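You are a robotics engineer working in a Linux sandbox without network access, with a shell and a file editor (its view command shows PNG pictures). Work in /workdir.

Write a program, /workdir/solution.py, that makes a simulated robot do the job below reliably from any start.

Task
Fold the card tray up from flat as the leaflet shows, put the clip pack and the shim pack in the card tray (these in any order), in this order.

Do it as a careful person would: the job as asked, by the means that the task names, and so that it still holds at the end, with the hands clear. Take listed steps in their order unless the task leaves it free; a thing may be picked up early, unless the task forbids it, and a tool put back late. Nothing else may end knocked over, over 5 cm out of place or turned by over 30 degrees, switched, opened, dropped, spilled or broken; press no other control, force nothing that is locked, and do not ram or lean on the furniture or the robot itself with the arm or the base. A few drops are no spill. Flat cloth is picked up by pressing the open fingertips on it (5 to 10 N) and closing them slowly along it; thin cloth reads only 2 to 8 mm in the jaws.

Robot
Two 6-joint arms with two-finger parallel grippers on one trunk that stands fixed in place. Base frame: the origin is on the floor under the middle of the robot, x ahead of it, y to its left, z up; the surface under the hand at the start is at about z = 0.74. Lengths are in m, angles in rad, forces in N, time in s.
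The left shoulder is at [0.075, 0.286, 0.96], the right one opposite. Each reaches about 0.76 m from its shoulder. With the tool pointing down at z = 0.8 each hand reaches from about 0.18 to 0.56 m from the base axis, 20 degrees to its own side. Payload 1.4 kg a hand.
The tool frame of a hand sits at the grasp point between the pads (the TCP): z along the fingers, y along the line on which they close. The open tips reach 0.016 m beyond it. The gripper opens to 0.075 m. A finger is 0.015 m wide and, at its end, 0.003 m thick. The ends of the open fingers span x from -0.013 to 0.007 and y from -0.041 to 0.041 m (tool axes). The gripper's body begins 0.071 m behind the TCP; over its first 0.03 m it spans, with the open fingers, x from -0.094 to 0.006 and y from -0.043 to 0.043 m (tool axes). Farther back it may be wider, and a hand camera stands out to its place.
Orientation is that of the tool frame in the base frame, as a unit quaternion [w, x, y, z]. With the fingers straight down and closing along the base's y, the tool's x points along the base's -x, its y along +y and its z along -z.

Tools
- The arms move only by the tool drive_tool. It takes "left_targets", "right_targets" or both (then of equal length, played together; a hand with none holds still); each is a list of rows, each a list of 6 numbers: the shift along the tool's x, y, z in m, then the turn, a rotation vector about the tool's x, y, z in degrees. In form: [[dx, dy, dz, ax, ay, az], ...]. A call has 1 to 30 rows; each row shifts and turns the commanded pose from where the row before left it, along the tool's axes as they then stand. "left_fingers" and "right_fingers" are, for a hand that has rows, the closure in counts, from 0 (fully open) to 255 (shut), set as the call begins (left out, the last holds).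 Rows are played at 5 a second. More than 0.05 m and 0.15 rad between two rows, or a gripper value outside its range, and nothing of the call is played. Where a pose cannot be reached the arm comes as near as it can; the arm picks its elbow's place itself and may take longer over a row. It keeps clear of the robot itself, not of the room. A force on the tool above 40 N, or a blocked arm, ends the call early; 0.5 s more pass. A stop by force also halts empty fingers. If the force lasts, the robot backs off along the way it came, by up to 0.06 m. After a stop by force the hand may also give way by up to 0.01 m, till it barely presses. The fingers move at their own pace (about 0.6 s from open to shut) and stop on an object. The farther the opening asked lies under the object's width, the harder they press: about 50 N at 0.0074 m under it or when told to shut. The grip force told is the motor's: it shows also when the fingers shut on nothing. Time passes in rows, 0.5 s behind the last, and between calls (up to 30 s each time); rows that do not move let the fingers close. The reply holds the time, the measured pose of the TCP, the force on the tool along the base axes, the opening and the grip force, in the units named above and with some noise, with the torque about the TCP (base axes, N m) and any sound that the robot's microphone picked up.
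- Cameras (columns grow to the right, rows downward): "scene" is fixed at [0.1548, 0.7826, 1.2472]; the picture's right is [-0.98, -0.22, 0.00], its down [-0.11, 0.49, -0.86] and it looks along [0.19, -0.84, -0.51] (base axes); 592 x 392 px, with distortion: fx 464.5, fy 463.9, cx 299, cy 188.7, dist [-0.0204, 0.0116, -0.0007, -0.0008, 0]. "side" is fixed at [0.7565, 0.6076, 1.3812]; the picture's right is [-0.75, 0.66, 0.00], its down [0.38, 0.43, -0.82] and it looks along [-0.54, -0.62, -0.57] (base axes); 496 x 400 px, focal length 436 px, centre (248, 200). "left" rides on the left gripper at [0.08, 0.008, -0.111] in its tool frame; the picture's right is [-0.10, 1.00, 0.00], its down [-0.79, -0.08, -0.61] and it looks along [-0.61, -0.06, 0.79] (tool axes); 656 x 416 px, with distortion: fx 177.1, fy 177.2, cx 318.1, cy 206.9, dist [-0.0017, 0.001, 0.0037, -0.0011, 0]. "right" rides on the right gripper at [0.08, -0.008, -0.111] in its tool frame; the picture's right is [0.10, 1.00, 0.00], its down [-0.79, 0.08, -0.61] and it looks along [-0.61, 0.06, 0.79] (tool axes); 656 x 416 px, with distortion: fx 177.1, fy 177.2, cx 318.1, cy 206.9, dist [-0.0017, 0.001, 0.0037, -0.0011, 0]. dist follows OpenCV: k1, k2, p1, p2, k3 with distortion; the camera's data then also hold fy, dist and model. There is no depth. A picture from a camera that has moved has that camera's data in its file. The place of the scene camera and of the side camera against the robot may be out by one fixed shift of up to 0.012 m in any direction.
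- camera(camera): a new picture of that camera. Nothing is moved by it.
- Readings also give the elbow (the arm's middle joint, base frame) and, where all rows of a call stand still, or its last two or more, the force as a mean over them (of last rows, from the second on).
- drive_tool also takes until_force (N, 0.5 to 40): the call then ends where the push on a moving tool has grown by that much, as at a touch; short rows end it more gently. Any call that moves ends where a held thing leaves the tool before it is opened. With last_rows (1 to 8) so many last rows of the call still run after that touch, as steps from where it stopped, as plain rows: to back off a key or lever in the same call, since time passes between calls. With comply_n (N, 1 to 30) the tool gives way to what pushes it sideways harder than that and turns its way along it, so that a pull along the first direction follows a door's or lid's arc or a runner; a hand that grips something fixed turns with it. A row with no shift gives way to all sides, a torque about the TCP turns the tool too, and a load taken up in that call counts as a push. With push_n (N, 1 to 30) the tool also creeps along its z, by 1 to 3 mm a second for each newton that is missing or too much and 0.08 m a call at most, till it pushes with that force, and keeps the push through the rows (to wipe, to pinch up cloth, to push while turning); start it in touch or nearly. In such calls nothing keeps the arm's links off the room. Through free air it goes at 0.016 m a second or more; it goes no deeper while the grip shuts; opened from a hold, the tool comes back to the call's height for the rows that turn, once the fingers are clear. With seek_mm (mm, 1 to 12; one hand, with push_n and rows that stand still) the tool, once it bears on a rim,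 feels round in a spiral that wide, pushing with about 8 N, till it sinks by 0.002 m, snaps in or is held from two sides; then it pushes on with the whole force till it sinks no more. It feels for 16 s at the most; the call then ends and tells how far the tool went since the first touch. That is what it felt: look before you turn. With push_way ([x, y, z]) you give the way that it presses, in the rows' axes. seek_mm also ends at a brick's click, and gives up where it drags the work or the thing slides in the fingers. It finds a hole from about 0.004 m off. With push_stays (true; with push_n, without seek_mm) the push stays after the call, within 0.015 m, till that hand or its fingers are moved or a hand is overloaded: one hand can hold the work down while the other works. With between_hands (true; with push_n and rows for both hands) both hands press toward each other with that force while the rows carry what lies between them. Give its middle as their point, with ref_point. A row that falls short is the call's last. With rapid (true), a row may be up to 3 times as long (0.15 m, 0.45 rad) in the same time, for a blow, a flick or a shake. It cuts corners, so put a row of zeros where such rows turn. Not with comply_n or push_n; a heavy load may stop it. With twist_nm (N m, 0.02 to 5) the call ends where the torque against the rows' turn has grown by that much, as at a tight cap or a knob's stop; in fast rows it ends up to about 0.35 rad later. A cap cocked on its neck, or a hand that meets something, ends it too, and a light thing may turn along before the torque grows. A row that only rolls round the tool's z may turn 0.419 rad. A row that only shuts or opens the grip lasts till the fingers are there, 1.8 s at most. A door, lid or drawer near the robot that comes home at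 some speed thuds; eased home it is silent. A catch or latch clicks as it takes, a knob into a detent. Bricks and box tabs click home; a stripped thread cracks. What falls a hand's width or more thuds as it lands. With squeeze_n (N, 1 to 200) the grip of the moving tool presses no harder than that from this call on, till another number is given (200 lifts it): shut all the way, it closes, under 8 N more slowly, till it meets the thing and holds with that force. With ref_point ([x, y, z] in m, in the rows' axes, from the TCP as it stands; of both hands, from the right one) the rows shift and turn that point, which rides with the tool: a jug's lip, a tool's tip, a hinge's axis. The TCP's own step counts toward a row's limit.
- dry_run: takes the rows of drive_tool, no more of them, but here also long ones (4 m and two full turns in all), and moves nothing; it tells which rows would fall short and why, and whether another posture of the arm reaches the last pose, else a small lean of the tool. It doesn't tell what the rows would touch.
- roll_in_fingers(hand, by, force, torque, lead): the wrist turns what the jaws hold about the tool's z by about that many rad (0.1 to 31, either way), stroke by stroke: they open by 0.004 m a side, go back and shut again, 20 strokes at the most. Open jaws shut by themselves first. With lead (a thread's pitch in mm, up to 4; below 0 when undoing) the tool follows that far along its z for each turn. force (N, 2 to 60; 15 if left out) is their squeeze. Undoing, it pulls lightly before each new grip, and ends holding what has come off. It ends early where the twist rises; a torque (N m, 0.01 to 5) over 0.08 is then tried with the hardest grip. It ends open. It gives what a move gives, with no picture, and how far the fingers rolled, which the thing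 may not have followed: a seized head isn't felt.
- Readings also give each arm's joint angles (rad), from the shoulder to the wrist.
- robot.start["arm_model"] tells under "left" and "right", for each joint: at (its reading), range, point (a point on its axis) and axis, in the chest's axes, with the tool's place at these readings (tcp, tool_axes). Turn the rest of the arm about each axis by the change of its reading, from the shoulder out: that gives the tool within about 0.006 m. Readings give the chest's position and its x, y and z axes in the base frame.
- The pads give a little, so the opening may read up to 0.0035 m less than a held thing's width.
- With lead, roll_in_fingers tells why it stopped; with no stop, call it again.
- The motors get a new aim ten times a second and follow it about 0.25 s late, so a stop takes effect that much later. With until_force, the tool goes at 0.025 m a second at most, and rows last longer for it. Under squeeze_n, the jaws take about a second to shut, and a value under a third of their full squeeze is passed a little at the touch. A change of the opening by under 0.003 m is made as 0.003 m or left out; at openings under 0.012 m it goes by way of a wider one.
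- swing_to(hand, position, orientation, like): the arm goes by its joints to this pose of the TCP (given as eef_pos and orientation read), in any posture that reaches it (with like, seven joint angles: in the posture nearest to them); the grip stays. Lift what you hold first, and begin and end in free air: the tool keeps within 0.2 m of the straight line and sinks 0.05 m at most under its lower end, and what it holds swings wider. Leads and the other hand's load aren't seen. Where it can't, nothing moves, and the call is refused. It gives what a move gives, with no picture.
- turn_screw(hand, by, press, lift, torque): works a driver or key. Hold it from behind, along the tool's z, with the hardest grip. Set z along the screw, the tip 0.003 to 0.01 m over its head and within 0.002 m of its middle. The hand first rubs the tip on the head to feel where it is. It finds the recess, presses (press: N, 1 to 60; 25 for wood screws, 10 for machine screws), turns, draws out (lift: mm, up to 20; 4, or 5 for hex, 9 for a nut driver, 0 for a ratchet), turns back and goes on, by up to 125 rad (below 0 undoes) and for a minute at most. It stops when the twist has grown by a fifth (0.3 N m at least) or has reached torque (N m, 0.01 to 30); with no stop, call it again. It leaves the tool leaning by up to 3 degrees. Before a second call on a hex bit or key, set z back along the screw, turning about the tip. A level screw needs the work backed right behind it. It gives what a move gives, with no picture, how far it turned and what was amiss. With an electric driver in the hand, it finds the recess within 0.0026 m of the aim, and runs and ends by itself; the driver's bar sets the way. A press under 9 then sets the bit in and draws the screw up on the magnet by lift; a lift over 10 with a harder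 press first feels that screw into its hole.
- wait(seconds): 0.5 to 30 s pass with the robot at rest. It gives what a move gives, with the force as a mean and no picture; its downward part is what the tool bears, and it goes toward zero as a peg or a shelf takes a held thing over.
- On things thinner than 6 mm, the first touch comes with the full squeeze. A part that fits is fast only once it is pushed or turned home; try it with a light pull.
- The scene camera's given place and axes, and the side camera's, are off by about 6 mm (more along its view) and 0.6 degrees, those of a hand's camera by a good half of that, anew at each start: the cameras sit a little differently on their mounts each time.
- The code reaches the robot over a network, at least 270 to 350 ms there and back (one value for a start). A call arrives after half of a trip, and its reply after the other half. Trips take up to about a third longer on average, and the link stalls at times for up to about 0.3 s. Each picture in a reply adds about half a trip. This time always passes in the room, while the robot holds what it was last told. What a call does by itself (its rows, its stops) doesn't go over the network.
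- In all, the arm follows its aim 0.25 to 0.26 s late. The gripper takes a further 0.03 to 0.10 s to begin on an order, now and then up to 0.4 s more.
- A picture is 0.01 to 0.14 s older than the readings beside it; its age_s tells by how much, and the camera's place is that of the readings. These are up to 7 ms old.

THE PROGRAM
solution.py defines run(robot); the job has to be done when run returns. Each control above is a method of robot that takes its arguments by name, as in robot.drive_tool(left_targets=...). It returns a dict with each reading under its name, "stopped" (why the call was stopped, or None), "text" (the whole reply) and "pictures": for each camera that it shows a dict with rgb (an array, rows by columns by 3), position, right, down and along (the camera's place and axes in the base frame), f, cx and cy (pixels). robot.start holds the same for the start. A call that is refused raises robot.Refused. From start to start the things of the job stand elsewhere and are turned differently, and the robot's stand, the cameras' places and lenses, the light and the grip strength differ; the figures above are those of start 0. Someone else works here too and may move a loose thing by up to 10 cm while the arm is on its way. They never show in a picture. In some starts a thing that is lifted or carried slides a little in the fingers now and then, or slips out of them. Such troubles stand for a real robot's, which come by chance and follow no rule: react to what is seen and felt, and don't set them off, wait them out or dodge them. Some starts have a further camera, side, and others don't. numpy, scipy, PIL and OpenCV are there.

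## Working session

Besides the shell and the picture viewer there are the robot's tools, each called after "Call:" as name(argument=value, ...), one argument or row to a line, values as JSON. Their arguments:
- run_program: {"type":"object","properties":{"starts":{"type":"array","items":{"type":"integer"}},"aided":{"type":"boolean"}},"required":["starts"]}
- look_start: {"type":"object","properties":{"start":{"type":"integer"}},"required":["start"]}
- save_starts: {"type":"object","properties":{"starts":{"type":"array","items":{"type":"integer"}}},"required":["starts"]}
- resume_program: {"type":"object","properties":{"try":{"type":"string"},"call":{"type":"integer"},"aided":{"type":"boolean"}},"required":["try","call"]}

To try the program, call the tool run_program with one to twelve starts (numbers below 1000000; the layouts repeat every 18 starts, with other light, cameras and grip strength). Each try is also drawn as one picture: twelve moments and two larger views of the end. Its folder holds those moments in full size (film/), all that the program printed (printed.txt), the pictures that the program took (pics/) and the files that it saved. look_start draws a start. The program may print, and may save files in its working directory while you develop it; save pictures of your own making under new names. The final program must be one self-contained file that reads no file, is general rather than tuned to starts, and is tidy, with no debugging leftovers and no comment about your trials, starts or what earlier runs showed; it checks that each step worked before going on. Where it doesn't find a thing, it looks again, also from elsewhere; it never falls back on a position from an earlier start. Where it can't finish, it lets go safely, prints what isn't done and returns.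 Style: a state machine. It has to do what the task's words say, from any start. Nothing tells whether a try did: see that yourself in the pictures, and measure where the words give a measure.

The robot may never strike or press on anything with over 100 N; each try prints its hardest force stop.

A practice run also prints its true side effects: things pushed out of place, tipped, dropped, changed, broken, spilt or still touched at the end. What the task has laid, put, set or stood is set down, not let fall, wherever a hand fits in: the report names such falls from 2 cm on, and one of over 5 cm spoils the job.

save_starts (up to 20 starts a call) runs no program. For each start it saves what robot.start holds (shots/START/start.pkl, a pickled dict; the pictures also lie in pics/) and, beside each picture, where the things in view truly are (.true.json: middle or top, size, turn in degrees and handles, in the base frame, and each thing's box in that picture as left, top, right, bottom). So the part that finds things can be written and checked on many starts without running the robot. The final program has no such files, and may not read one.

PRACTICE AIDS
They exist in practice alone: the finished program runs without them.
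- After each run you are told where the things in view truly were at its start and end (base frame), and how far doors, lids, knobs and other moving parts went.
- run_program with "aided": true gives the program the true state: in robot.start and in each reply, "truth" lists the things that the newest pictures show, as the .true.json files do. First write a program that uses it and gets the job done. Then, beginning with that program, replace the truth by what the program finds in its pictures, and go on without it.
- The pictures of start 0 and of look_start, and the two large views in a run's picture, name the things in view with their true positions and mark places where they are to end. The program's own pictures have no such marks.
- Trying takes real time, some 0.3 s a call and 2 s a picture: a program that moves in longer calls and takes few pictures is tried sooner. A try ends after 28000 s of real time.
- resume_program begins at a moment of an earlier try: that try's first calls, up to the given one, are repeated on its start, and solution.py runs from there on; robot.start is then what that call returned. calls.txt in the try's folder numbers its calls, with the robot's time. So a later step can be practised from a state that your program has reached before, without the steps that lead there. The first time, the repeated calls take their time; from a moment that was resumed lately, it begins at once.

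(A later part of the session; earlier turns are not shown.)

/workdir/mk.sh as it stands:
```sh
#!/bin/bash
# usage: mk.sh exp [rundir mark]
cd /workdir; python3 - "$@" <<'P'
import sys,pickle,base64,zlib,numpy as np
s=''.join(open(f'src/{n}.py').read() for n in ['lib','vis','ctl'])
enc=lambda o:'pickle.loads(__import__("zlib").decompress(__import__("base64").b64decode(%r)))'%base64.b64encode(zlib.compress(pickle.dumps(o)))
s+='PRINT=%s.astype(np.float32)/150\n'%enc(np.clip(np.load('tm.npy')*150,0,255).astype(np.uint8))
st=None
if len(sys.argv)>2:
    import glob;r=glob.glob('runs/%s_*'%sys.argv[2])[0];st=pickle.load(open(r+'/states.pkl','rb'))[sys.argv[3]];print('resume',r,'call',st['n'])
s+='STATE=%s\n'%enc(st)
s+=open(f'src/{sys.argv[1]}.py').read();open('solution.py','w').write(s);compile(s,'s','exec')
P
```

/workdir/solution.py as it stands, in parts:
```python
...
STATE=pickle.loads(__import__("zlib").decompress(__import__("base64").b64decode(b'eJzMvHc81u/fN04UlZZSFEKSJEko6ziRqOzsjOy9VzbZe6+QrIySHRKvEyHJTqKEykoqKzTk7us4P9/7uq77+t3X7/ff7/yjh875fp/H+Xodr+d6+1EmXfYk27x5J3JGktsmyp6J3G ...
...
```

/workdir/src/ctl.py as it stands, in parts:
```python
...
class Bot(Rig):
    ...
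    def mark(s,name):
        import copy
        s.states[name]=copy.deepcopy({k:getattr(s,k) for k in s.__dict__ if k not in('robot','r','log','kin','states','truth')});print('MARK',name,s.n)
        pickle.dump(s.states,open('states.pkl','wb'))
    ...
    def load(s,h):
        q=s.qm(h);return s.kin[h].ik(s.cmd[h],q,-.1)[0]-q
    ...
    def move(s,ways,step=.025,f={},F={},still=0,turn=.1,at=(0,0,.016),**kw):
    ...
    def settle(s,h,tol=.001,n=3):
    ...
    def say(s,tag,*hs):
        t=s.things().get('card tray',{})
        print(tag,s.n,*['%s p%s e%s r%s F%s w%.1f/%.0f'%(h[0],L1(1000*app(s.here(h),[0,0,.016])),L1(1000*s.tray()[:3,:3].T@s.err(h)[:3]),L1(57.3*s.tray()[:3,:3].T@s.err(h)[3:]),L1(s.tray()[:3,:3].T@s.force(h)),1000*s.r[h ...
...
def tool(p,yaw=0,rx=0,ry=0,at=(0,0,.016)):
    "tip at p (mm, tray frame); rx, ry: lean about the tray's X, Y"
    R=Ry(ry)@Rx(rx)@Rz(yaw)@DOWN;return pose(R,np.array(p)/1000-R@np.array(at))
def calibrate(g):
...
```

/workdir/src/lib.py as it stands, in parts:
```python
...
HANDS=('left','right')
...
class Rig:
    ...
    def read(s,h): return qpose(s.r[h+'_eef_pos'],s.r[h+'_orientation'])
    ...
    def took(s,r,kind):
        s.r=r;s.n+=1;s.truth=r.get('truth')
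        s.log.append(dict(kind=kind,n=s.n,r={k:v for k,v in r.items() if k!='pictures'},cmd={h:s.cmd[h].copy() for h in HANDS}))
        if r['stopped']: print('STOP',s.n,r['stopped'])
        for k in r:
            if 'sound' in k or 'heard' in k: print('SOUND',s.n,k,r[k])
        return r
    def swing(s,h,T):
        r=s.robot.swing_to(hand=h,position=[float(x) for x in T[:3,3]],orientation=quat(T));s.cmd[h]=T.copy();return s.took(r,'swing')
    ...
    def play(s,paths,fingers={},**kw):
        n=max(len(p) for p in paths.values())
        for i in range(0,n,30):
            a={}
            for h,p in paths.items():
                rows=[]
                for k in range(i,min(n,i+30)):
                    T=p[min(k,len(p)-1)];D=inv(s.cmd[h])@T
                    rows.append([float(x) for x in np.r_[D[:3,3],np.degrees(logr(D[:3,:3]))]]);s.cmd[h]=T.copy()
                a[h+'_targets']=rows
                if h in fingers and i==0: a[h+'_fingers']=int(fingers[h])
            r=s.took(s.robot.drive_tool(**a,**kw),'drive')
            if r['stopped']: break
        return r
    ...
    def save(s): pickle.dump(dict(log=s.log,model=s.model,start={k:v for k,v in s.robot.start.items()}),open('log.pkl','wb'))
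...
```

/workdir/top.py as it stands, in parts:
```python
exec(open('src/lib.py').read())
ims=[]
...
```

View /workdir/start0/pics/000_scene.png

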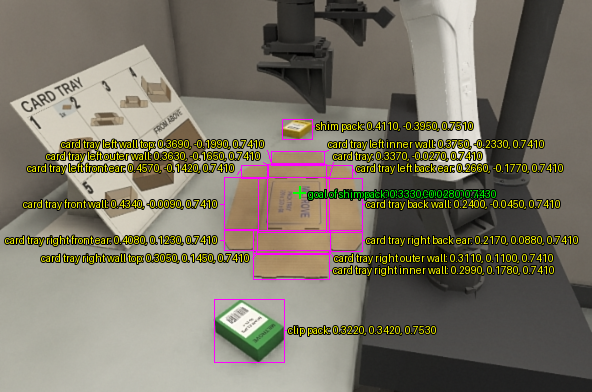

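View /workdir/start0/pics/000_left.png

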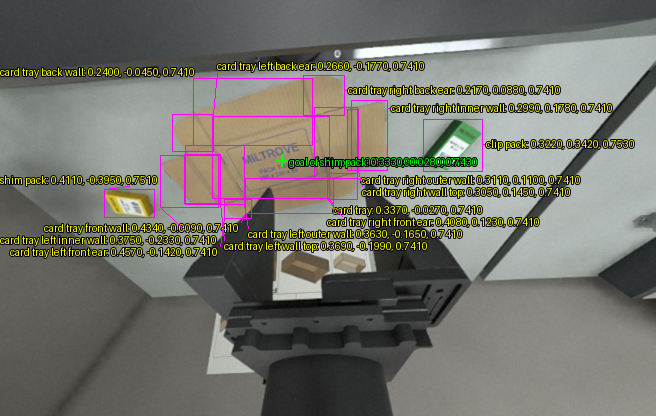

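```bash
cd /workdir; cat summ.py; python3 summ.py; cat mont.py; ls runs/009_start6 runs/009_start6/film; cat shots/0/pics/*scene*.true.json | head -c 3000
```

```text
import pickle,json,numpy as np,cv2,sys
for s in range(18):
    d=pickle.load(open(f'shots/{s}/start.pkl','rb'))
    T={}
    for c in d['pictures']:
        for t in json.load(open(f'shots/{s}/pics/000_{c}.true.json'))['things']: T[t['name']]=t
    print(s,list(d['pictures']),d['left_eef_pos'],d['right_eef_pos'],d['chest position'],d['pictures']['scene']['position'],d['pictures']['scene']['rgb'].shape,d['pictures']['left']['rgb'].shape,d['pictures']['left']['f'])
    for n in T:
        if n in('card tray','clip pack','shim pack','card tray inside') or not n.startswith('card tray'):
            t=T[n];print('    ',n,t.get('centre',t.get('top')),t.get('size'),t.get('yaw'))
    c=np.array(T['card tray']['centre']);y=np.radians(T['card tray']['yaw']);R=np.array([[np.cos(y),np.sin(y),0],[-np.sin(y),np.cos(y),0],[0,0,1]])
    print('     ',{n[10:]:tuple(np.round(R@(np.array(T[n]['pivot'])-c)*1000).astype(int)[:2].tolist()) for n in T if 'pivot' in T[n] and ('right' in n or 'front wall' in n)})
0 ['scene', 'right', 'left', 'side'] [0.2634, 0.0649, 1.0071] [0.2503, -0.4816, 0.99] [-0.0003, -0.0001, 0.9602] [0.1548 0.7826 1.2472] (392, 592, 3) (416, 656, 3) 177.1
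     card tray [0.337, -0.027, 0.741] [0.216, 0.133, 0.003] 101.0
     clip pack [0.322, 0.342, 0.753] [0.052, 0.085, 0.026] 62.0
     card tray inside [0.333, -0.028, 0.743] [0.172, 0.106] 101.0
     shim pack [0.411, -0.395, 0.751] [0.055, 0.075, 0.022] 164.0
      {'right back ear': (106, 98), 'right outer wall': (108, -1), 'right wall top': (171, -2), 'right inner wall': (178, -2), 'right front ear': (104, -100), 'front wall': (-1, -66)}
1 ['scene', 'right', 'left', 'side'] [0.2691, 0.5777, 0.952] [0.291, -0.4134, 0.997] [0.0, -0.0001, 0.96] [-0.646   1.2383  1.4673] (392, 592, 3) (416, 656, 3) 177.1
     card tray [0.532, 0.108, 0.741] [0.216, 0.133, 0.003] -73.0
     clip pack [0.646, 0.534, 0.753] [0.052, 0.085, 0.026] -12.0
     card tray inside [0.536, 0.109, 0.743] [0.172, 0.106] -73.0
     shim pack [0.563, -0.222, 0.751] [0.055, 0.075, 0.022] 106.0
      {}
2 ['scene', 'right', 'left', 'side'] [0.2467, 0.4857, 0.9912] [0.3187, -0.0893, 0.9516] [0.0, 0.0, 0.9599] [-0.2488  1.0757  1.1104] (392, 592, 3) (416, 656, 3) 177.1
     card tray [0.532, 0.065, 0.741] [0.216, 0.133, 0.003] -78.0
     clip pack [0.59, 0.339, 0.753] [0.052, 0.085, 0.026] 156.0
     card tray inside [0.536, 0.066, 0.743] [0.172, 0.106] -78.0
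     shim pack [0.522, -0.262, 0.751] [0.055, 0.075, 0.022] 42.0
      {'right front ear': (105, -99), 'front wall': (0, -66), 'right outer wall': (108, -1), 'right wall top': (172, -1), 'right inner wall': (178, 0), 'right back ear': (105, 98)}
3 ['scene', 'right', 'left', 'side'] [0.1897, 0.5273, 0.9985] [0.3912, -0.4119, 0.9419] [-0.0, -0.0001, 0.9599] [-0.0976  1.2177  1.2422] (392, 592, 3) (416, 656, 3) 177.1
     card tray [0.359, 0.169, 0.741] [0.216, 0.133, 0.003] -62.0
     clip pack [0.448, 0.469, 0.753] [0.052, 0.085, 0.026] -74.0
     card tray inside [0.363, 0.17, 0.743] [0.172, 0.106] -62.0
     shim pack [0.45, -0.2, 0.751] [0.055, 0.075, 0.022] 65.0
      {}
4 ['scene', 'right', 'left', 'side'] [0.3633, 0.4655, 0.9529] [0.3319, -0.2118, 0.9497] [0.0001, 0.0, 0.9599] [0.2606 0.9203 1.0982] (392, 592, 3) (416, 656, 3) 177.1
     card tray [0.325, -0.054, 0.741] [0.216, 0.133, 0.003] -68.0
     clip pack [0.509, 0.183, 0.753] [0.052, 0.085, 0.026] 165.0
     card tray inside [0.328, -0.053, 0.743] [0.172, 0.106] -68.0
     shim pack [0.42, -0.408, 0.751] [0.055, 0.075, 0.022] 172.0
      {'right front ear': (106, -99), 'right outer wall': (108, 1), 'right wall top': (172, 1), 'right inner wall': (178, 0), 'right back ear': (105, 99), 'front wall': (0, -67)}
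5 ['scene', 'right', 'left', 'side'] [0.0699, 0.5723, 0.9928] [0.2671, 0.0401, 0.9748] [0.0001, -0.0002, 0.96] [ 0.234  -0.0615  1.7956] (392, 592, 3) (416, 656, 3) 177.1
     card tray [0.266, 0.202, 0.741] [0.216, 0.133, 0.003] -54.0
     clip pack [0.105, 0.507, 0.753] [0.052, 0.085, 0.026] -159.0
     card tray inside [0.27, 0.204, 0.743] [0.172, 0.106] -54.0
     shim pack [0.394, -0.097, 0.751] [0.055, 0.075, 0.022] -63.0
      {'right front ear': (105, -99), 'right outer wall': (109, 0), 'right wall top': (172, 0), 'front wall': (0, -67), 'right inner wall': (179, 0), 'right back ear': (106, 98)}
6 ['scene', 'right', 'left', 'side'] [0.2533, 0.0979, 1.0035] [0.3584, -0.1607, 0.9511] [-0.0, 0.0001, 0.9598] [0.3846 0.8106 1.2317] (392, 592, 3) (416, 656, 3) 177.1
     card tray [0.438, -0.08, 0.741] [0.216, 0.133, 0.003] -90.0
     clip pack [0.43, 0.351, 0.753] [0.052, 0.085, 0.026] -19.0
     card tray inside [0.442, -0.08, 0.743] [0.172, 0.106] -90.0
     shim pack [0.593, -0.368, 0.751] [0.055, 0.075, 0.022] -32.0
      {'right front ear': (104, -99), 'front wall': (-1, -67), 'right outer wall': (108, -1), 'right wall top': (171, -1), 'right inner wall': (178, -1), 'right back ear': (105, 98)}
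7 ['scene', 'right', 'left', 'side'] [0.361, 0.4686, 0.9528] [0.2297, -0.4982, 0.9999] [0.0002, -0.0, 0.96] [0.5485 0.9045 1.1297] (392, 592, 3) (416, 656, 3) 177.1
     card tray [0.414, -0.106, 0.741] [0.216, 0.133, 0.003] -90.0
     clip pack [0.531, 0.148, 0.753] [0.052, 0.085, 0.026] -6.0
     card tray inside [0.418, -0.106, 0.743] [0.172, 0.106] -90.0
     shim pack [0.594, -0.284, 0.751] [0.055, 0.075, 0.022] -131.0
      {'right inner wall': (178, 0), 'right front ear': (105, -99), 'right wall top': (171, 0), 'right outer wall': (108, 0)}
8 ['scene', 'right', 'left', 'side'] [0.2995, 0.5542, 0.9543] [0.3198, -0.0862, 0.9514] [0.0001, 0.0001, 0.9599] [-0.0501  0.8475  1.0996] (392, 592, 3) (416, 656, 3) 177.1
     card tray [0.414, 0.068, 0.741] [0.216, 0.133, 0.003] -117.0
     clip pack [0.532, 0.338, 0.753] [0.052, 0.085, 0.026] -13.0
     card tray inside [0.417, 0.066, 0.743] [0.172, 0.106] -117.0
     shim pack [0.445, -0.287, 0.751] [0.055, 0.075, 0.022] 75.0
      {'right wall top': (172, 0), 'right inner wall': (178, 0), 'right outer wall': (108, 0), 'right front ear': (105, -99), 'right back ear': (105, 98), 'front wall': (0, -66)}
9 ['scene', 'right', 'left', 'side'] [0.2911, 0.4229, 0.9989] [0.3297, -0.2173, 0.9514] [-0.0002, 0.0001, 0.9601] [-0.3189  0.4609  1.2257] (392, 592, 3) (416, 656, 3) 177.1
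     card tray [0.434, -0.064, 0.741] [0.216, 0.133, 0.003] 97.0
     clip pack [0.506, 0.283, 0.753] [0.052, 0.085, 0.026] -169.0
     card tray inside [0.43, -0.065, 0.743] [0.172, 0.106] 97.0
     shim pack [0.532, -0.528, 0.751] [0.055, 0.075, 0.022] -110.0
      {'front wall': (0, -66), 'right back ear': (104, 100), 'right outer wall': (108, 1), 'right wall top': (170, 1), 'right inner wall': (177, 1), 'right front ear': (105, -98)}
10 ['scene', 'right', 'left', 'side'] [0.3085, 0.1205, 0.9513] [0.308, -0.1213, 0.9928] [-0.0001, -0.0, 0.9601] [-0.3397  0.9739  1.2981] (392, 592, 3) (416, 656, 3) 177.1
     card tray [0.454, -0.05, 0.741] [0.216, 0.133, 0.003] -108.0
     clip pack [0.385, 0.352, 0.753] [0.052, 0.085, 0.026] -138.0
     card tray inside [0.458, -0.052, 0.743] [0.172, 0.106] -108.0
     shim pack [0.346, -0.343, 0.751] [0.055, 0.075, 0.022] -30.0
      {'right front ear': (105, -99), 'front wall': (0, -66), 'right outer wall': (108, -1), 'right wall top': (171, 0), 'right inner wall': (179, 0), 'right back ear': (106, 98)}
11 ['scene', 'right', 'left', 'side'] [0.2974, 0.3431, 0.9503] [0.2676, -0.0332, 0.9519] [0.0001, 0.0, 0.96] [-0.0174  0.9874  1.0686] (392, 592, 3) (416, 656, 3) 177.1
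     card tray [0.415, 0.143, 0.741] [0.216, 0.133, 0.003] -83.0
     clip pack [0.377, 0.558, 0.753] [0.052, 0.085, 0.026] -97.0
     card tray inside [0.419, 0.143, 0.743] [0.172, 0.106] -83.0
     shim pack [0.405, -0.214, 0.751] [0.055, 0.075, 0.022] 140.0
      {'right front ear': (106, -99), 'right wall top': (171, 1), 'right outer wall': (109, 1), 'right inner wall': (178, 0), 'front wall': (1, -67), 'right back ear': (105, 99)}
12 ['scene', 'right', 'left', 'side'] [0.2815, 0.4339, 0.9515] [0.2939, -0.5579, 0.9521] [-0.0001, -0.0001, 0.96] [0.5693 0.8527 1.3072] (392, 592, 3) (416, 656, 3) 177.1
     card tray [0.527, -0.094, 0.741] [0.216, 0.133, 0.003] -77.0
     clip pack [0.539, 0.294, 0.753] [0.052, 0.085, 0.026] 172.0
     card tray inside [0.531, -0.093, 0.743] [0.172, 0.106] -77.0
     shim pack [0.591, -0.376, 0.751] [0.055, 0.075, 0.022] -54.0
      {'right front ear': (106, -98), 'right inner wall': (178, 1)}
13 ['scene', 'right', 'left', 'side'] [0.3133, 0.5347, 0.9513] [0.2704, -0.4551, 0.9495] [0.0, 0.0002, 0.9601] [-0.1238  1.1392  1.3365] (392, 592, 3) (416, 656, 3) 177.1
     card tray [0.505, 0.031, 0.741] [0.216, 0.133, 0.003] -110.0
     clip pack [0.562, 0.328, 0.753] [0.052, 0.085, 0.026] -21.0
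     card tray inside [0.508, 0.029, 0.743] [0.172, 0.106] -110.0
     shim pack [0.597, -0.29, 0.751] [0.055, 0.075, 0.022] -6.0
      {'right inner wall': (178, -1), 'right wall top': (172, -1), 'right outer wall': (109, -1)}
14 ['scene', 'right', 'left', 'side'] [0.3183, 0.099, 0.978] [0.3149, -0.533, 0.9516] [-0.0001, 0.0, 0.9599] [0.0583 0.6942 1.1864] (392, 592, 3) (416, 656, 3) 177.1
     card tray [0.499, -0.015, 0.741] [0.216, 0.133, 0.003] -68.0
     clip pack [0.506, 0.34, 0.753] [0.052, 0.085, 0.026] -123.0
     card tray inside [0.502, -0.014, 0.743] [0.172, 0.106] -68.0
     shim pack [0.623, -0.396, 0.751] [0.055, 0.075, 0.022] 97.0
      {'front wall': (0, -67), 'right front ear': (105, -100), 'right outer wall': (109, -1), 'right wall top': (172, -2), 'right back ear': (105, 98)}
15 ['scene', 'right', 'left', 'side'] [0.3629, 0.4707, 0.9485] [0.2801, -0.5687, 0.9527] [0.0, 0.0001, 0.9599] [0.1489 0.8078 1.2459] (392, 592, 3) (416, 656, 3) 177.1
     card tray [0.412, -0.13, 0.741] [0.216, 0.133, 0.003] 75.0
     clip pack [0.502, 0.314, 0.753] [0.052, 0.085, 0.026] -31.0
     card tray inside [0.408, -0.129, 0.743] [0.172, 0.106] 75.0
     shim pack [0.545, -0.347, 0.751] [0.055, 0.075, 0.022] 153.0
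      {'right inner wall': (178, 0)}
16 ['scene', 'right', 'left', 'side'] [0.3008, 0.1447, 0.9905] [0.3094, -0.119, 0.9504] [-0.0, 0.0001, 0.96] [-0.1364  0.639   1.1222] (392, 592, 3) (416, 656, 3) 177.1
     card tray [0.491, -0.005, 0.741] [0.216, 0.133, 0.003] -88.0
     clip pack [0.378, 0.345, 0.753] [0.052, 0.085, 0.026] -70.0
     card tray inside [0.495, -0.005, 0.743] [0.172, 0.106] -88.0
     shim pack [0.518, -0.352, 0.751] [0.055, 0.075, 0.022] 29.0
      {'right front ear': (104, -100), 'front wall': (0, -66), 'right outer wall': (108, -1), 'right wall top': (171, -1), 'right inner wall': (178, -1), 'right back ear': (105, 98)}
17 ['scene', 'right', 'left', 'side'] [0.3055, 0.2529, 1.0002] [0.3207, -0.0814, 0.9514] [0.0001, -0.0, 0.9601] [0.1368 1.2622 1.17  ] (392, 592, 3) (416, 656, 3) 177.1
     card tray [0.455, 0.109, 0.741] [0.216, 0.133, 0.003] 45.0
     clip pack [0.395, 0.403, 0.753] [0.052, 0.085, 0.026] 80.0
     card tray inside [0.452, 0.112, 0.743] [0.172, 0.106] 45.0
     shim pack [0.593, -0.208, 0.751] [0.055, 0.075, 0.022] 134.0
      {'right back ear': (104, 100), 'front wall': (0, -66), 'right outer wall': (108, 1), 'right wall top': (171, 1), 'right inner wall': (178, 1), 'right front ear': (106, -98)}
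import sys,glob,pickle,cv2,numpy as np
# mont.py run n1,n2.. [scale] [crop x0,y0,x1,y1]
r=glob.glob('runs/%s_*'%sys.argv[1])[0];d=pickle.load(open(r+'/log.pkl','rb'))
C=[e for e in d['log'] if e['kind']=='cam']
if sys.argv[2].startswith('-'): C=C[int(sys.argv[2]):]
elif ':' in sys.argv[2]: a,b=map(int,sys.argv[2].split(':'));C=[e for e in C if a<=e['n']<=b]
elif sys.argv[2]!='all': C=[e for e in C if str(e['n']) in sys.argv[2].split(',')]
sc=float(sys.argv[3]) if len(sys.argv)>3 else 1
ims=[]
for e in C:
    im=np.zeros((416,656,3),np.uint8);a=e['c']['rgb'][:416,:656,::-1];im[:a.shape[0],:a.shape[1]]=a
    if len(sys.argv)>4: x0,y0,x1,y1=map(int,sys.argv[4].split(','));im=im[y0:y1,x0:x1]
    im=cv2.resize(im,None,fx=sc,fy=sc,interpolation=cv2.INTER_CUBIC if sc>1 else cv2.INTER_AREA);cv2.putText(im,'%d %s'%(e['n'],e['name']),(3,15),0,.55,(0,255,255),1);ims.append(im)
k=max(1,min(len(ims),1990//ims[0].shape[1]))
if len(ims)==4 and k==3:k=2
while len(ims)%k: ims.append(ims[0]*0)
cv2.imwrite('v/a.png',np.vstack([np.hstack(ims[i:i+k]) for i in range(0,len(ims),k)]))
runs/009_start6:
calls.txt
film
film.png
log.pkl
pics
printed.txt
solution.py
states.pkl

runs/009_start6/film:
00_87s.png
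01_94s.png
02_100s.png
03_106s.png
04_113s.png
05_121s.png
06_127s.png
07_134s.png
08_143s.png
09_151s.png
10_162s.png
11_163s.png
{"time_s": 0.0, "things": [{"name": "card tray", "centre": [0.337, -0.027, 0.741], "size": [0.216, 0.133, 0.003], "yaw": 101.0, "tilt": 0, "foot_top_z": [0.74, 0.743], "box": [258, 177, 329, 232]}, {"name": "clip pack", "centre": [0.322, 0.342, 0.753], "size": [0.052, 0.085, 0.026], "yaw": 62.0, "tilt": 0, "foot_top_z": [0.74, 0.766], "box": [214, 299, 284, 362]}, {"name": "card tray inside", "top": [0.333, -0.028, 0.743], "size": [0.172, 0.106], "yaw": 101.0}, {"name": "shim pack", "centre": [0.411, -0.395, 0.751], "size": [0.055, 0.075, 0.022], "yaw": 164.0, "tilt": 0, "foot_top_z": [0.74, 0.762], "box": [282, 119, 312, 139]}, {"name": "card tray right back ear", "centre": [0.217, 0.088, 0.741], "handles": [[0.217, 0.113, 0.741]], "moves": "turns", "axis": [0.98, 0.18, 0.0], "pivot": [0.221, 0.058, 0.741], "now": 0.0, "shut_open": [90.0, 0.0], "box": [330, 230, 362, 251]}, {"name": "card tray right outer wall", "centre": [0.311, 0.11, 0.741], "moves": "turns", "axis": [0.98, 0.18, 0.0], "pivot": [0.317, 0.079, 0.741], "now": 0.0, "shut_open": [90.0, 0.0], "box": [253, 230, 330, 253]}, {"name": "card tray right wall top", "centre": [0.305, 0.145, 0.741], "moves": "turns", "axis": [0.98, 0.18, 0.0], "pivot": [0.306, 0.141, 0.741], "now": 0.0, "shut_open": [90.0, 0.0], "box": [256, 250, 329, 254]}, {"name": "card tray right inner wall", "centre": [0.299, 0.178, 0.741], "handles": [[0.295, 0.201, 0.741]], "moves": "turns", "axis": [0.98, 0.18, 0.0], "pivot": [0.305, 0.148, 0.741], "now": 0.0, "shut_open": [90.0, 0.0], "box": [253, 253, 329, 279]}, {"name": "card tray back wall", "centre": [0.24, -0.045, 0.741], "moves": "turns", "axis": [-0.18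, 0.98, 0.0], "pivot": [0.272, -0.039, 0.741], "now": 0.0, "shut_open": [90.0, 0.0], "box": [326, 178, 362, 232]}, {"name": "card tray right front ear", "centre": [0.408, 0.123, 0.741], "handles": [[0.399, 0.146, 0.741]], "moves": "turns", "axis": [0.98, 0.18, 0.0], "pivot": [0.415, 0.094, 0.741], "now": 0.0, "shut_open": [90.0, 0.0], "box": [224, 229, 257, 250]}, {"name": "card tray front wall", "centre": [0.434, -0.009, 0.741], "moves": "turns", "axis": [0.18, -0.98, 0.0], "pivot": [0.402, -0.015, 0.741], "now": 0.0, "shut_open": [90.0, 0.0], "box": [224, 177, 267, 230]}, {"name": "card tray left back ear", "centre": [0.266, -0.177, 0.741], "handles": [[0.275, -0.201, 0.741]], "moves": "turns", "axis": [-0.98, -0.18, 0.0], "pivot": [0.259, -0.148, 0.741], "now": 0.0, "shut_open": [90.0, 0.0], "box": [326, 165, 352, 178]}, {"name": "card tray left outer wall", "centre": [0.363, -0.165, 0.741], "moves": "turns", "axis": [-0.98, -0.18, 0.0], "pivot": [0.357, -0.134, 0.741], "now": 0.0, "shut_open": [90.0, 0.0], "box": [267, 164, 326, 177]}, {"name": "card tray left inner wall", "centre": [0.375, -0.233, 0.741], "handles": [[0.379, -0.256, 0.741]], "moves": "turns", "axis": [-0.98, -0.18, 0.0], "pivot": [0.369, -0.202, 0.741], "now": 0.0, "shut_open": [90.0, 0.0], "box": [271, 151, 324, 163]}, {"name": "card tra
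```

```bash
cd /workdir; ls v pics; cat runs/009_start6/printed.txt | head -60; python3 - <<'P'
import pickle,numpy as np
d=pickle.load(open('shots/0/start.pkl','rb'))
print(d['arm_model'])
print(d.keys())
P
```

```text
pics:

v:
a.png
b.png
c.png
left0.png
left1.png
scene0.png
scene1.png
r 52 r p(-136.2 -115.9 31.5) e(14.5 -40.4 30.8) r(27.3 23.8 -38.5) F(-1.7 -2.7 1.5) w0.0/40 |  (439, -80, 742, -90, 0)
lift 53 l p(-104.6 71.1 -4.7) e(-13.9 0.9 -9.3) r(0.7 -11.8 -1.4) F(-0.4 -1.1 17.9) w53.4/7 |  (439, -80, 742, -90, 0)
r 54 r p(-130.5 -101.9 21.7) e(-7.6 -27.9 26.5) r(37.4 29.6 -48.3) F(-6.3 -2.3 1.6) w0.0/40 | f=1 (439, -79, 742, -90, 0)
open 55 l p(-112.2 71.1 -3.0) e(-20.7 1.1 -7.6) r(-0.2 -9.0 -0.4) F(-3.3 -1.7 21.3) w74.6/0 |  (442, -79, 742, -90, 0)
up 56 l p(-112.4 71.7 -4.1) e(-13.6 1.7 -34.1) r(-0.0 1.1 -0.3) F(-3.1 -0.8 19.2) w74.6/0 |  (442, -79, 742, -90, 0)
UNREACH left 0.038 [ 0.75  1.61  0.06  1.45  1.68 -0.54]
STOP 57 stopped in row 10 (left hand): the arm was blocked (hand on something outside); the commanded pose is now the measured one
UNREACH left 0.0426 [ 0.75  1.62  0.06  1.45  1.68 -0.54]
UNREACH left 0.0474 [ 0.75  1.63  0.06  1.45  1.68 -0.54]
hold 58 l p(-58.1 73.9 -4.2) e(-83.5 12.7 -3.1) r(4.3 16.4 -0.5) F(5.6 -4.0 19.3) w0.0/38 | LfE=1 (490, -87, 742, -98, 0)
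MARK under 59
a20 60 r p(-135.2 -112.6 35.7) e(-8.6 -38.4 26.6) r(37.2 29.9 -50.1) F(2.0 1.7 -2.6) w0.0/41 | LfE=1 (490, -87, 742, -98, 0)
      [ 517.  305.  276. -857.  598. -746.]
a30 61 r p(-129.4 -127.3 36.3) e(-6.3 -52.9 18.2) r(36.6 29.7 -50.5) F(0.1 0.6 -2.1) w0.0/41 | LfE=1 (490, -87, 742, -98, 0)
      [ 550.  255.  253. -818.  576. -729.]
a20 62 r p(-137.3 -109.6 35.7) e(-10.6 -35.5 26.6) r(36.8 30.6 -49.1) F(1.6 -0.2 0.4) w0.0/40 | LfE=1 (490, -87, 742, -98, 0)
      [ 508.  344.  278. -888.  606. -736.]
a10 63 r p(-139.1 -100.9 33.9) e(-10.6 -27.0 34.1) r(37.4 30.7 -48.8) F(0.7 -0.8 1.6) w0.0/41 | LfE=1 (490, -87, 742, -98, 0)
      [ 488.  390.  276. -921.  609. -755.]
a45 64 r p(-117.7 -139.1 39.3) e(-2.8 -64.8 9.2) r(37.2 28.9 -50.1) F(-0.4 1.0 -4.2) w0.0/41 | LfE=1 (490, -87, 742, -98, 0)
      [ 577.  196.  243. -753.  573. -705.]
a60 65 r p(-109.8 -151.6 41.8) e(-5.8 -77.3 2.2) r(37.3 28.6 -50.1) F(-2.2 0.8 -1.9) w0.0/41 | LfE=1 (490, -87, 742, -98, 0)
      [ 594.  159.  230. -717.  567. -691.]
a45 66 r p(-124.7 -128.4 39.2) e(-9.5 -54.3 9.1) r(37.2 30.5 -49.2) F(4.0 0.2 -2.5) w0.0/41 | LfE=1 (490, -87, 742, -98, 0)
      [ 554.  238.  270. -793.  610. -701.]
a30 67 r p(-133.3 -117.0 36.6) e(-10.1 -43.0 18.6) r(37.0 30.9 -49.3) F(3.1 0.0 -1.3) w0.0/41 | LfE=1 (490, -87, 742, -98, 0)
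      [ 531.  295.  277. -848.  614. -720.]
a20 68 r p(-138.5 -108.7 35.7) e(-11.7 -34.7 26.6) r(36.8 31.1 -48.9) F(1.9 -0.3 0.7) w0.0/41 | LfE=1 (490, -87, 742, -98, 0)
      [ 508.  344.  278. -890.  614. -733.]
a75 69 r p(-102.6 -164.0 42.7) e(-11.7 -89.6 -3.2) r(37.5 28.3 -50.1) F(-3.0 -0.2 1.1) w0.0/40 | LfE=1 (490, -87, 742, -98, 0)
      [ 605.  139.  208. -693.  557. -683.]
a90 70 r p(-101.9 -165.6 29.3) e(-24.7 -91.4 -19.3) r(36.9 30.2 -49.6) F(-2.9 -0.9 1.7) w0.0/41 | LfE=1 (490, -87, 742, -98, 0)
      [ 581.  127.  181. -662.  556. -692.]
a75 71 r p(-100.8 -160.1 40.6) e(-9.8 -85.9 -5.3) r(37.9 28.8 -49.8) F(3.6 -0.5 -1.3) w0.0/41 | LfE=1 (490, -87, 742, -98, 0)
      [ 609.  124.  242. -706.  590. -666.]
a60 72 r p(-116.1 -141.6 39.1) e(-11.9 -67.6 -0.4) r(37.2 30.2 -49.0) F(3.0 1.0 -2.5) w0.0/41 | LfE=1 (490, -87, 742, -98, 0)
      [ 574.  192.  252. -746.  604. -680.]
a45 73 r p(-125.6 -128.1 39.0) e(-10.5 -54.1 8.9) r(37.3 30.5 -49.2) F(2.6 0.2 -2.0) w0.0/41 | LfE=1 (490, -87, 742, -98, 0)
      [ 553.  240.  266. -791.  612. -702.]
a30 74 r p(-132.4 -115.8 38.0) e(-9.3 -41.8 19.9) r(37.2 30.7 -49.1) F(3.2 1.1 -0.2) w0.0/41 | LfE=1 (490, -87, 742, -98, 0)
      [ 529.  300.  278. -847.  613. -722.]
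a90 75 r p(-93.5 -173.7 36.2) e(-16.7 -99.3 -12.6) r(37.8 28.2 -50.4) F(-2.7 -0.4 1.6) w0.0/41 | LfE=1 (490, -87, 742, -98, 0)
      [ 607.  107.  187. -659.  546. -688.]
a105 76 r p(-89.3 -174.1 21.5) e(-26.7 -99.7 -26.2) r(37.3 28.9 -50.1) F(-3.3 0.7 0.9) w0.0/40 | LfE=1 (490, -87, 742, -98, 0)
      [ 575.  107.  159. -649.  529. -708.]
a120 77 r p(-81.3 -178.5 9.6) e(-32.3 -104.3 -33.5) r(37.8 28.8 -50.1) F(-3.4 -0.2 1.6) w0.0/41 | LfE=1 (490, -87, 742, -98, 0)
      [ 564.   92.  134. -619.  518. -719.]
a105 78 r p(-86.2 -177.7 24.2) e(-23.6 -103.4 -23.5) r(37.6 28.8 -49.9) F(2.9 -1.2 -2.9) w0.0/41 | LfE=1 (490, -87, 742, -98, 0)
      [ 600.   73.  191. -628.  559. -671.]
a90 79 r p(-96.1 -169.3 33.2) e(-19.1 -95.1 -15.5) r(37.6 29.2 -49.7) F(3.5 -0.6 -2.1) w0.0/41 | LfE=1 (490, -87, 742, -98, 0)
      [ 606.   97.  212. -658.  580. -664.]
a75 80 r p(-100.1 -160.4 40.6) e(-9.2 -86.2 -5.3) r(38.2 28.7 -49.9) F(3.1 -0.6 -1.9) w0.0/42 | LfE=1 (490, -87, 742, -98, 0)
      [ 612.  125.  240. -700.  592. -668.]
a60 81 r p(-115.1 -140.6 39.3) e(-10.8 -66.6 -0.2) r(37.4 30.4 -49.1) F(2.9 0.0 -1.7) w0.0/41 | LfE=1 (490, -87, 742, -98, 0)
      [ 575.  188.  259. -750.  608. -684.]
a45 82 r p(-124.1 -128.8 39.3) e(-8.9 -54.8 9.2) r(37.3 30.7 -49.1) F(3.1 0.2 -1.5) w0.0/41 | LfE=1 (490, -87, 742, -98, 0)
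      [ 560.  237.  272. -795.  618. -695.]
off 84 r p(-125.7 -129.1 38.8) e(-10.5 -55.0 8.8) r(36.8 30.5 -49.3) F(3.0 0.3 -1.9) w0.0/41 | LfE=1 (490, -87, 742, -98, 0)
{'left': {'at': [0.75643, 0.26861, 0.0, 1.41215, 1.45526, 1.5612, 0.74613], 'range': [[-2.58309, 3.01942], [-1.53589, 2.05949], [0.0, 0.0], [0.03491, 3.05433], [-1.53589, 1.53589], [0.03491, 3.10669], [-2.05949, 2.05949]], 'point': [[0.06, 0.3, -0.0409], [0.0745, 0.2863, 0.0], [0.0745, 0.2863, 0.0], [0.1255, 0.2382, 0.2545], [0.3074, 0.0665, 0.2873], [0.3364, 0.0392, 0.2135], [0.3076, 0.0659, 0.178]], 'axis': [[0.0, 0.0, -1.0], [0.6863, 0.7273, 0.0], [0.0, 0.0, 0.0], [0.6863, 0.7273, 0.0], [0.6863, 0.7273, 0.0], [0.7273, -0.6863, 0.0054], [0.0026, 0.0106, 0.9999]], 'slides': [False, False, False, False, False, False, False], 'tcp': [0.2633, 0.0649, 0.0471], 'tool_axes': [[-0.9999, 0.0104, 0.0025], [0.0103, 0.9999, -0.0107], [-0.0026, -0.0106, -0.9999]]}, 'right': {'at': [-0.65572, 0.1014, 0.0, 1.68145, 1.36886, 1.57865, -0.64664], 'range': [[-2.58309, 3.01942], [-1.53589, 2.05949], [0.0, 0.0], [0.03491, 3.05433], [-1.53589, 1.53589], [0.03491, 3.10669], [-2.05949, 2.05949]], 'point': [[0.06, -0.3, -0.0409], [0.0759, -0.3122, 0.0], [0.0759, -0.3122, 0.0], [0.097, -0.3285, 0.2626], [0.2969, -0.4822, 0.2697], [0.3276, -0.5059, 0.1953], [0.2958, -0.4818, 0.1604]], 'axis': [[0.0, 0.0, 1.0], [0.6097, 0.7926, 0.0], [0.0, 0.0, 0.0], [0.6097, 0.7926, 0.0], [0.6097, 0.7926, 0.0], [-0.7926, 0.6097, 0.01], [-0.0128, -0.0002, -0.9999]], 'slides': [False, False, False, False, False, False, False], 'tcp': [0.2502, -0.4814, 0.03], 'tool_axes': [[-0.9999, 0.009, 0.0128], [0.009, 1.0, -0.0003], [-0.0128, -0.0002, -0.9999]]}}
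dict_keys(['stopped', 'text', 't', 'left_eef_pos', 'left_orientation', 'left_ft_force', 'left_moment', 'left_grip_width', 'left_gripper_force', 'left_joint angles', 'left_elbow', 'right_eef_pos', 'right_orientation', 'right_ft_force', 'right_moment', 'right_grip_width', 'right_gripper_force', 'right_joint angles', 'right_elbow', 'chest position', 'chest axes', 'pictures', 'arm_model'])
```

View /workdir/runs/009_start6/film.png

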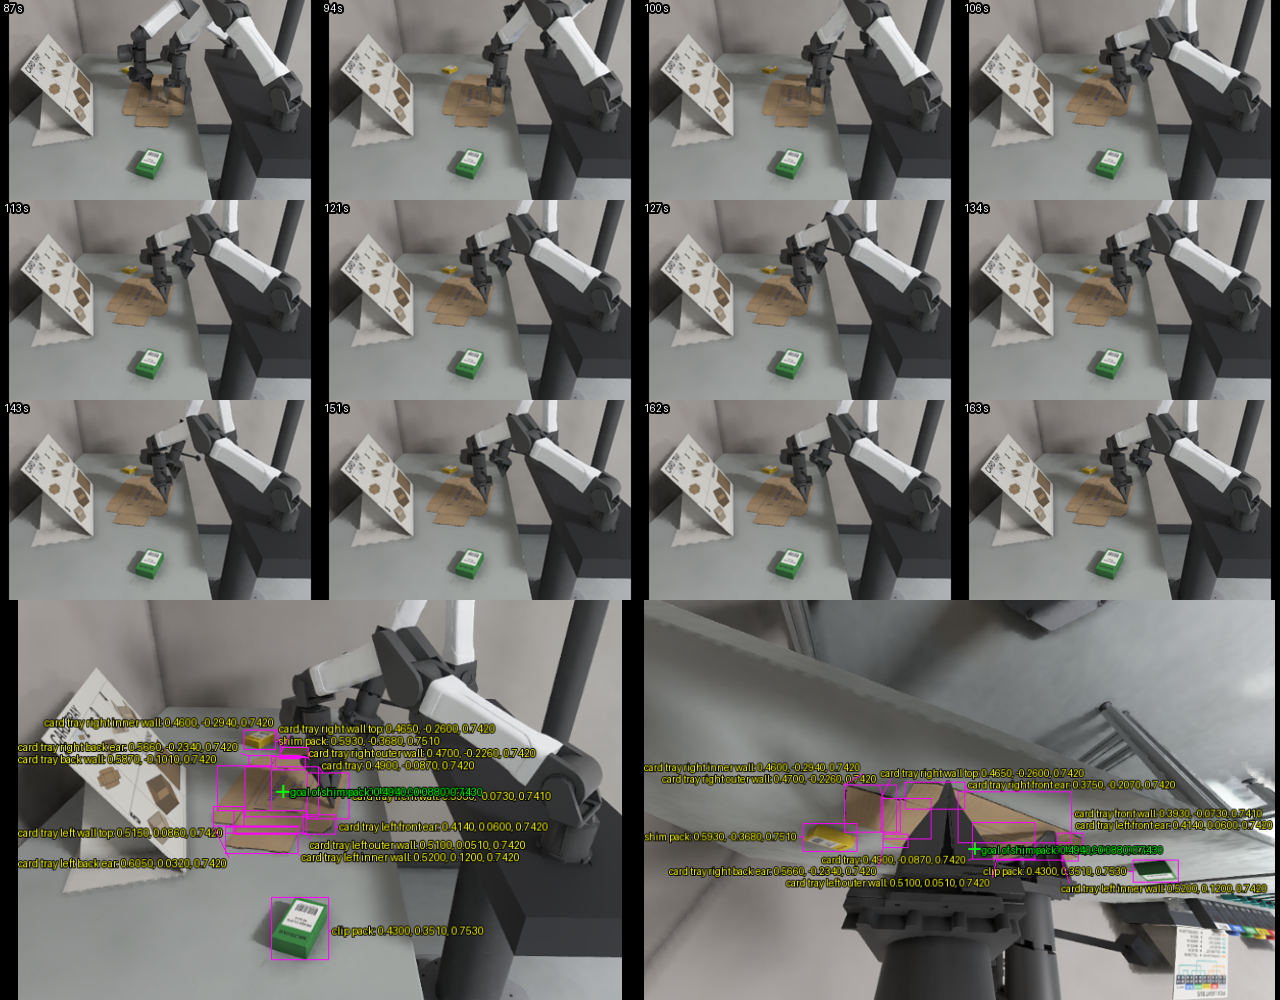

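```bash
cd /workdir; python3 - <<'P'
import pickle,glob,numpy as np
for run in ['008','009']:
    d=pickle.load(open(glob.glob('runs/%s_*'%run)[0]+'/log.pkl','rb'))
    k=0
    for e in d['log']:
        t=e['r']['text']
        if e['kind']!='cam' and ('out of reach' in t or e['r']['stopped']):
            k+=1
            if k<4: print(run,e['n'],t[:1500],'\n')
P
cat runs/008_start6/printed.txt | cut -c1-220; python3 -c "import mujoco" ; pip list 2>/dev/null | head -30
```

```text
009 49 t: 91.1
left_eef_pos: [0.3395, -0.01, 0.7577]
left_orientation: [0.01, 0.732, 0.681, 0.006]
left_ft_force: [-1.3, 1.4, 14.4]
left_moment: [-0.23, -0.23, -0.05]
left_grip_width: 0.0638
left_gripper_force: 17.4
left_joint angles: [0.913, 0.897, 0.0, 1.44, 0.785, 1.585, -0.731]
left_elbow: [0.198, 0.1209, 1.1249]
right_eef_pos: [0.4285, -0.1443, 0.797]
right_orientation: [0.042, -0.335, 0.94, -0.053]
right_ft_force: [5.0, 2.5, -1.5]
right_moment: [0.03, 0.08, -0.03]
right_grip_width: 0.0
right_gripper_force: 41.3
right_joint angles: [0.471, 0.754, 0.0, 1.529, 0.789, 1.686, -0.216]
right_elbow: [0.239, -0.2092, 1.1518]
right hand out of reach, approached as far as the arm can: row 3 (row 3: the arm would meet the other arm; short by 0.013 m and 0.07 rad)
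right joints allow a turn about the tool's z of: [0.873, 0.0]
the left forearm leant on something, up to 7 N
chest position: [-0.0002, 0.0001, 0.9598]
chest axes: [[1.0, 0.0, 0.0003], [0.0, 1.0, 0.0], [-0.0003, 0.0, 1.0]] 

009 51 t: 96.3
left_eef_pos: [0.3366, -0.0101, 0.7577]
left_orientation: [0.007, 0.736, 0.677, 0.013]
left_ft_force: [-1.8, -2.2, 19.4]
left_moment: [0.06, -0.5, -0.07]
left_grip_width: 0.0534
left_gripper_force: 7.8
left_joint angles: [0.923, 0.897, 0.0, 1.443, 0.791, 1.597, -0.73]
left_elbow: [0.1959, 0.119, 1.125]
right_eef_pos: [0.2841, -0.2024, 0.7829]
right_orientation: [0.166, -0.258, 0.949, -0.075]
right_ft_force: [-2.0, -1.9, 2.1]
right_moment: [-0.04, 0.06, 0.03]
right_grip_width: 0.0
right_gripper_force: 41.3
right_joint angles: [0.572, 0.166, 0.0, 2.553, 0.145, 1.812, 0.007]
right_elbow: [0.114, -0.265, 1.2202]
right hand out of reach, approached as far as the arm can: row 8 (row 8: the arm would meet the other arm; short by 0.018 m and 0.017 rad)
right joints allow a turn about the tool's z of: [0.0, 0.0]
chest position: [-0.0002, 0.0001, 0.9598]
chest axes: [[1.0, 0.0, 0.0003], [0.0, 1.0, 0.0], [-0.0003, 0.0, 1.0]] 

009 52 t: 97.5
left_eef_pos: [0.3366, -0.0101, 0.7577]
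left_orientation: [0.007, 0.736, 0.677, 0.013]
left_ft_force: [-0.7, -2.2, 18.7]
left_moment: [0.01, -0.43, -0.11]
left_grip_width: 0.0534
left_gripper_force: 7.2
left_joint angles: [0.923, 0.897, 0.0, 1.443, 0.791, 1.597, -0.73]
left_elbow: [0.1959, 0.119, 1.125]
right_eef_pos: [0.2855, -0.2005, 0.7829]
right_orientation: [0.171, -0.249, 0.951, -0.072]
right_ft_force: [-1.7, -2.7, 1.5]
right_moment: [-0.04, 0.06, 0.06]
right_grip_width: 0.0
right_gripper_force: 40.5
right_joint angles: [0.572, 0.168, 0.0, 2.552, 0.136, 1.812, 0.026]
right_elbow: [0.114, -0.265, 1.2202]
right hand out of reach, approached as far as the arm can: row 1 (row 1: the arm would meet the other arm; short by 0.013 m and 0.14 rad)
right joints allow a turn about the tool's z of: [0.0, 0.0]
chest position: [-0.0002, 0.0001, 0.9598]
chest axes: [[1.0, 0.0, 0.0003], [0.0, 1.0, 0.0], [-0.0003, 0.0, 1.0]] 

lift3 48 l p(-97.0 68.9 -1.9) e(-2.7 -1.2 -2.6) r(0.4 -0.6 -0.7) F(-3.3 2.6 14.7) w67.0/7 | f=4 (437, -80, 741, -90, 0)
lift9 49 l p(-96.7 69.1 1.4) e(-2.8 -1.0 -2.8) r(0.5 -0.7 -0.7) F(-4.7 3.1 13.5) w66.9/6 | f=11 (437, -80, 741, -90, 0)
open 50 l p(-100.1 68.8 2.7) e(-5.8 -1.3 -1.6) r(0.2 0.6 -0.7) F(-4.9 3.0 14.2) w74.6/0 |  (437, -80, 741, -90, 0)
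up 51 l p(-96.3 69.2 41.6) e(2.2 -0.6 1.6) r(-0.6 -0.1 0.4) F(2.7 -3.5 0.8) w74.9/0 |  (437, -80, 741, -90, 0)
MARK gap 52
off 53 l p(-96.1 69.7 41.6) e(2.3 -0.2 1.6) r(-0.4 -0.4 0.4) F(3.2 -3.0 -0.6) w74.9/0 |  (437, -80, 741, -90, 0)
l 54 l p(-147.4 87.4 4.1) e(-2.2 7.2 -3.8) r(0.6 0.9 0.6) F(0.6 -0.1 1.8) w0.0/42 |  (437, -80, 741, -90, 0)
l 55 l p(-143.1 78.5 -2.2) e(-3.0 -1.4 -0.2) r(-0.1 0.2 -0.7) F(-0.8 3.1 1.8) w0.0/42 |  (437, -80, 741, -90, 0)
l 57 l p(-127.9 78.9 -1.0) e(-2.9 -1.0 1.0) r(-0.2 -0.1 -0.7) F(-1.8 3.6 1.9) w0.0/42 |  (437, -80, 741, -90, 0)
[ -8.  27. -25.  -9. -11.  -9.]
l 58 l p(-125.7 79.6 -1.3) e(-10.4 -0.3 -1.1) r(0.6 1.4 -1.2) F(-6.4 4.5 3.4) w0.0/42 |  (437, -80, 741, -90, 0)
[-18.  25. -21. -22.   5. -16.]
l 59 l p(-115.2 79.3 6.7) e(-4.8 -0.6 -3.1) r(0.4 1.3 -1.0) F(-0.1 -1.4 -3.8) w0.0/42 |  (437, -80, 741, -90, 0)
[ -6. -21. -13.  10.   8.  -3.]
l 60 l p(-105.7 81.6 15.0) e(-5.4 1.5 -4.8) r(0.8 1.1 -0.9) F(-0.6 0.5 -3.0) w0.0/42 |  (437, -80, 741, -90, 0)
[ -7. -25. -18.  13.   1.  -6.]
back 62 l p(-140.6 85.8 16.7) e(-0.4 5.6 -3.2) r(0.7 0.8 0.5) F(2.2 -4.8 -3.1) w0.0/42 |  (437, -80, 741, -90, 0)
```

```bash
cd /workdir; python3 - <<'P'
import re
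s=open('src/lib.py').read()
s=s.replace("""        for k in r:
            if 'sound' in k or 'heard' in k: print('SOUND',s.n,k,r[k])
""","""        for l in r['text'].split('\\n'):
            if not l.startswith(('t:','left_','right_','chest')) and l.strip() and not (r['stopped'] and r['stopped'] in l): print('  !',s.n,l[:200])
        for h in HANDS:
            if r['stopped'] or h+' hand out of reach' in r['text']: s.lost(h)
""")
s=s.replace("    def swing(s,h,T):","    def lost(s,h): s.cmd[h]=s.read(h)\n    def swing(s,h,T):")
s=s.replace("            if r['stopped']: break","            if r['stopped'] or 'out of reach' in r['text']: break")
open('src/lib.py','w').write(s)
P
cat > src/e3.py <<'P'
def run(robot):
    g=Bot(robot,STATE)
    try:
        calibrate(g);g.mark('cal')
        at=(0,.0375,.016)
        g.move({'left':[tool((-56,45,40),-90,0,-3,at),tool((-56,45,6),-90,0,-3,at)]},f={'left':0});g.settle('left');g.say('over','left')
        g.move({'left':tool((-56,45,-1),-90,0,-3,at)},F={'left':(0,0,-20)},at=at,step=.002);g.say('down','left')
        g.mark('down')
    finally: g.save()
P
./mk.sh e3
```

```text
(no output)
```

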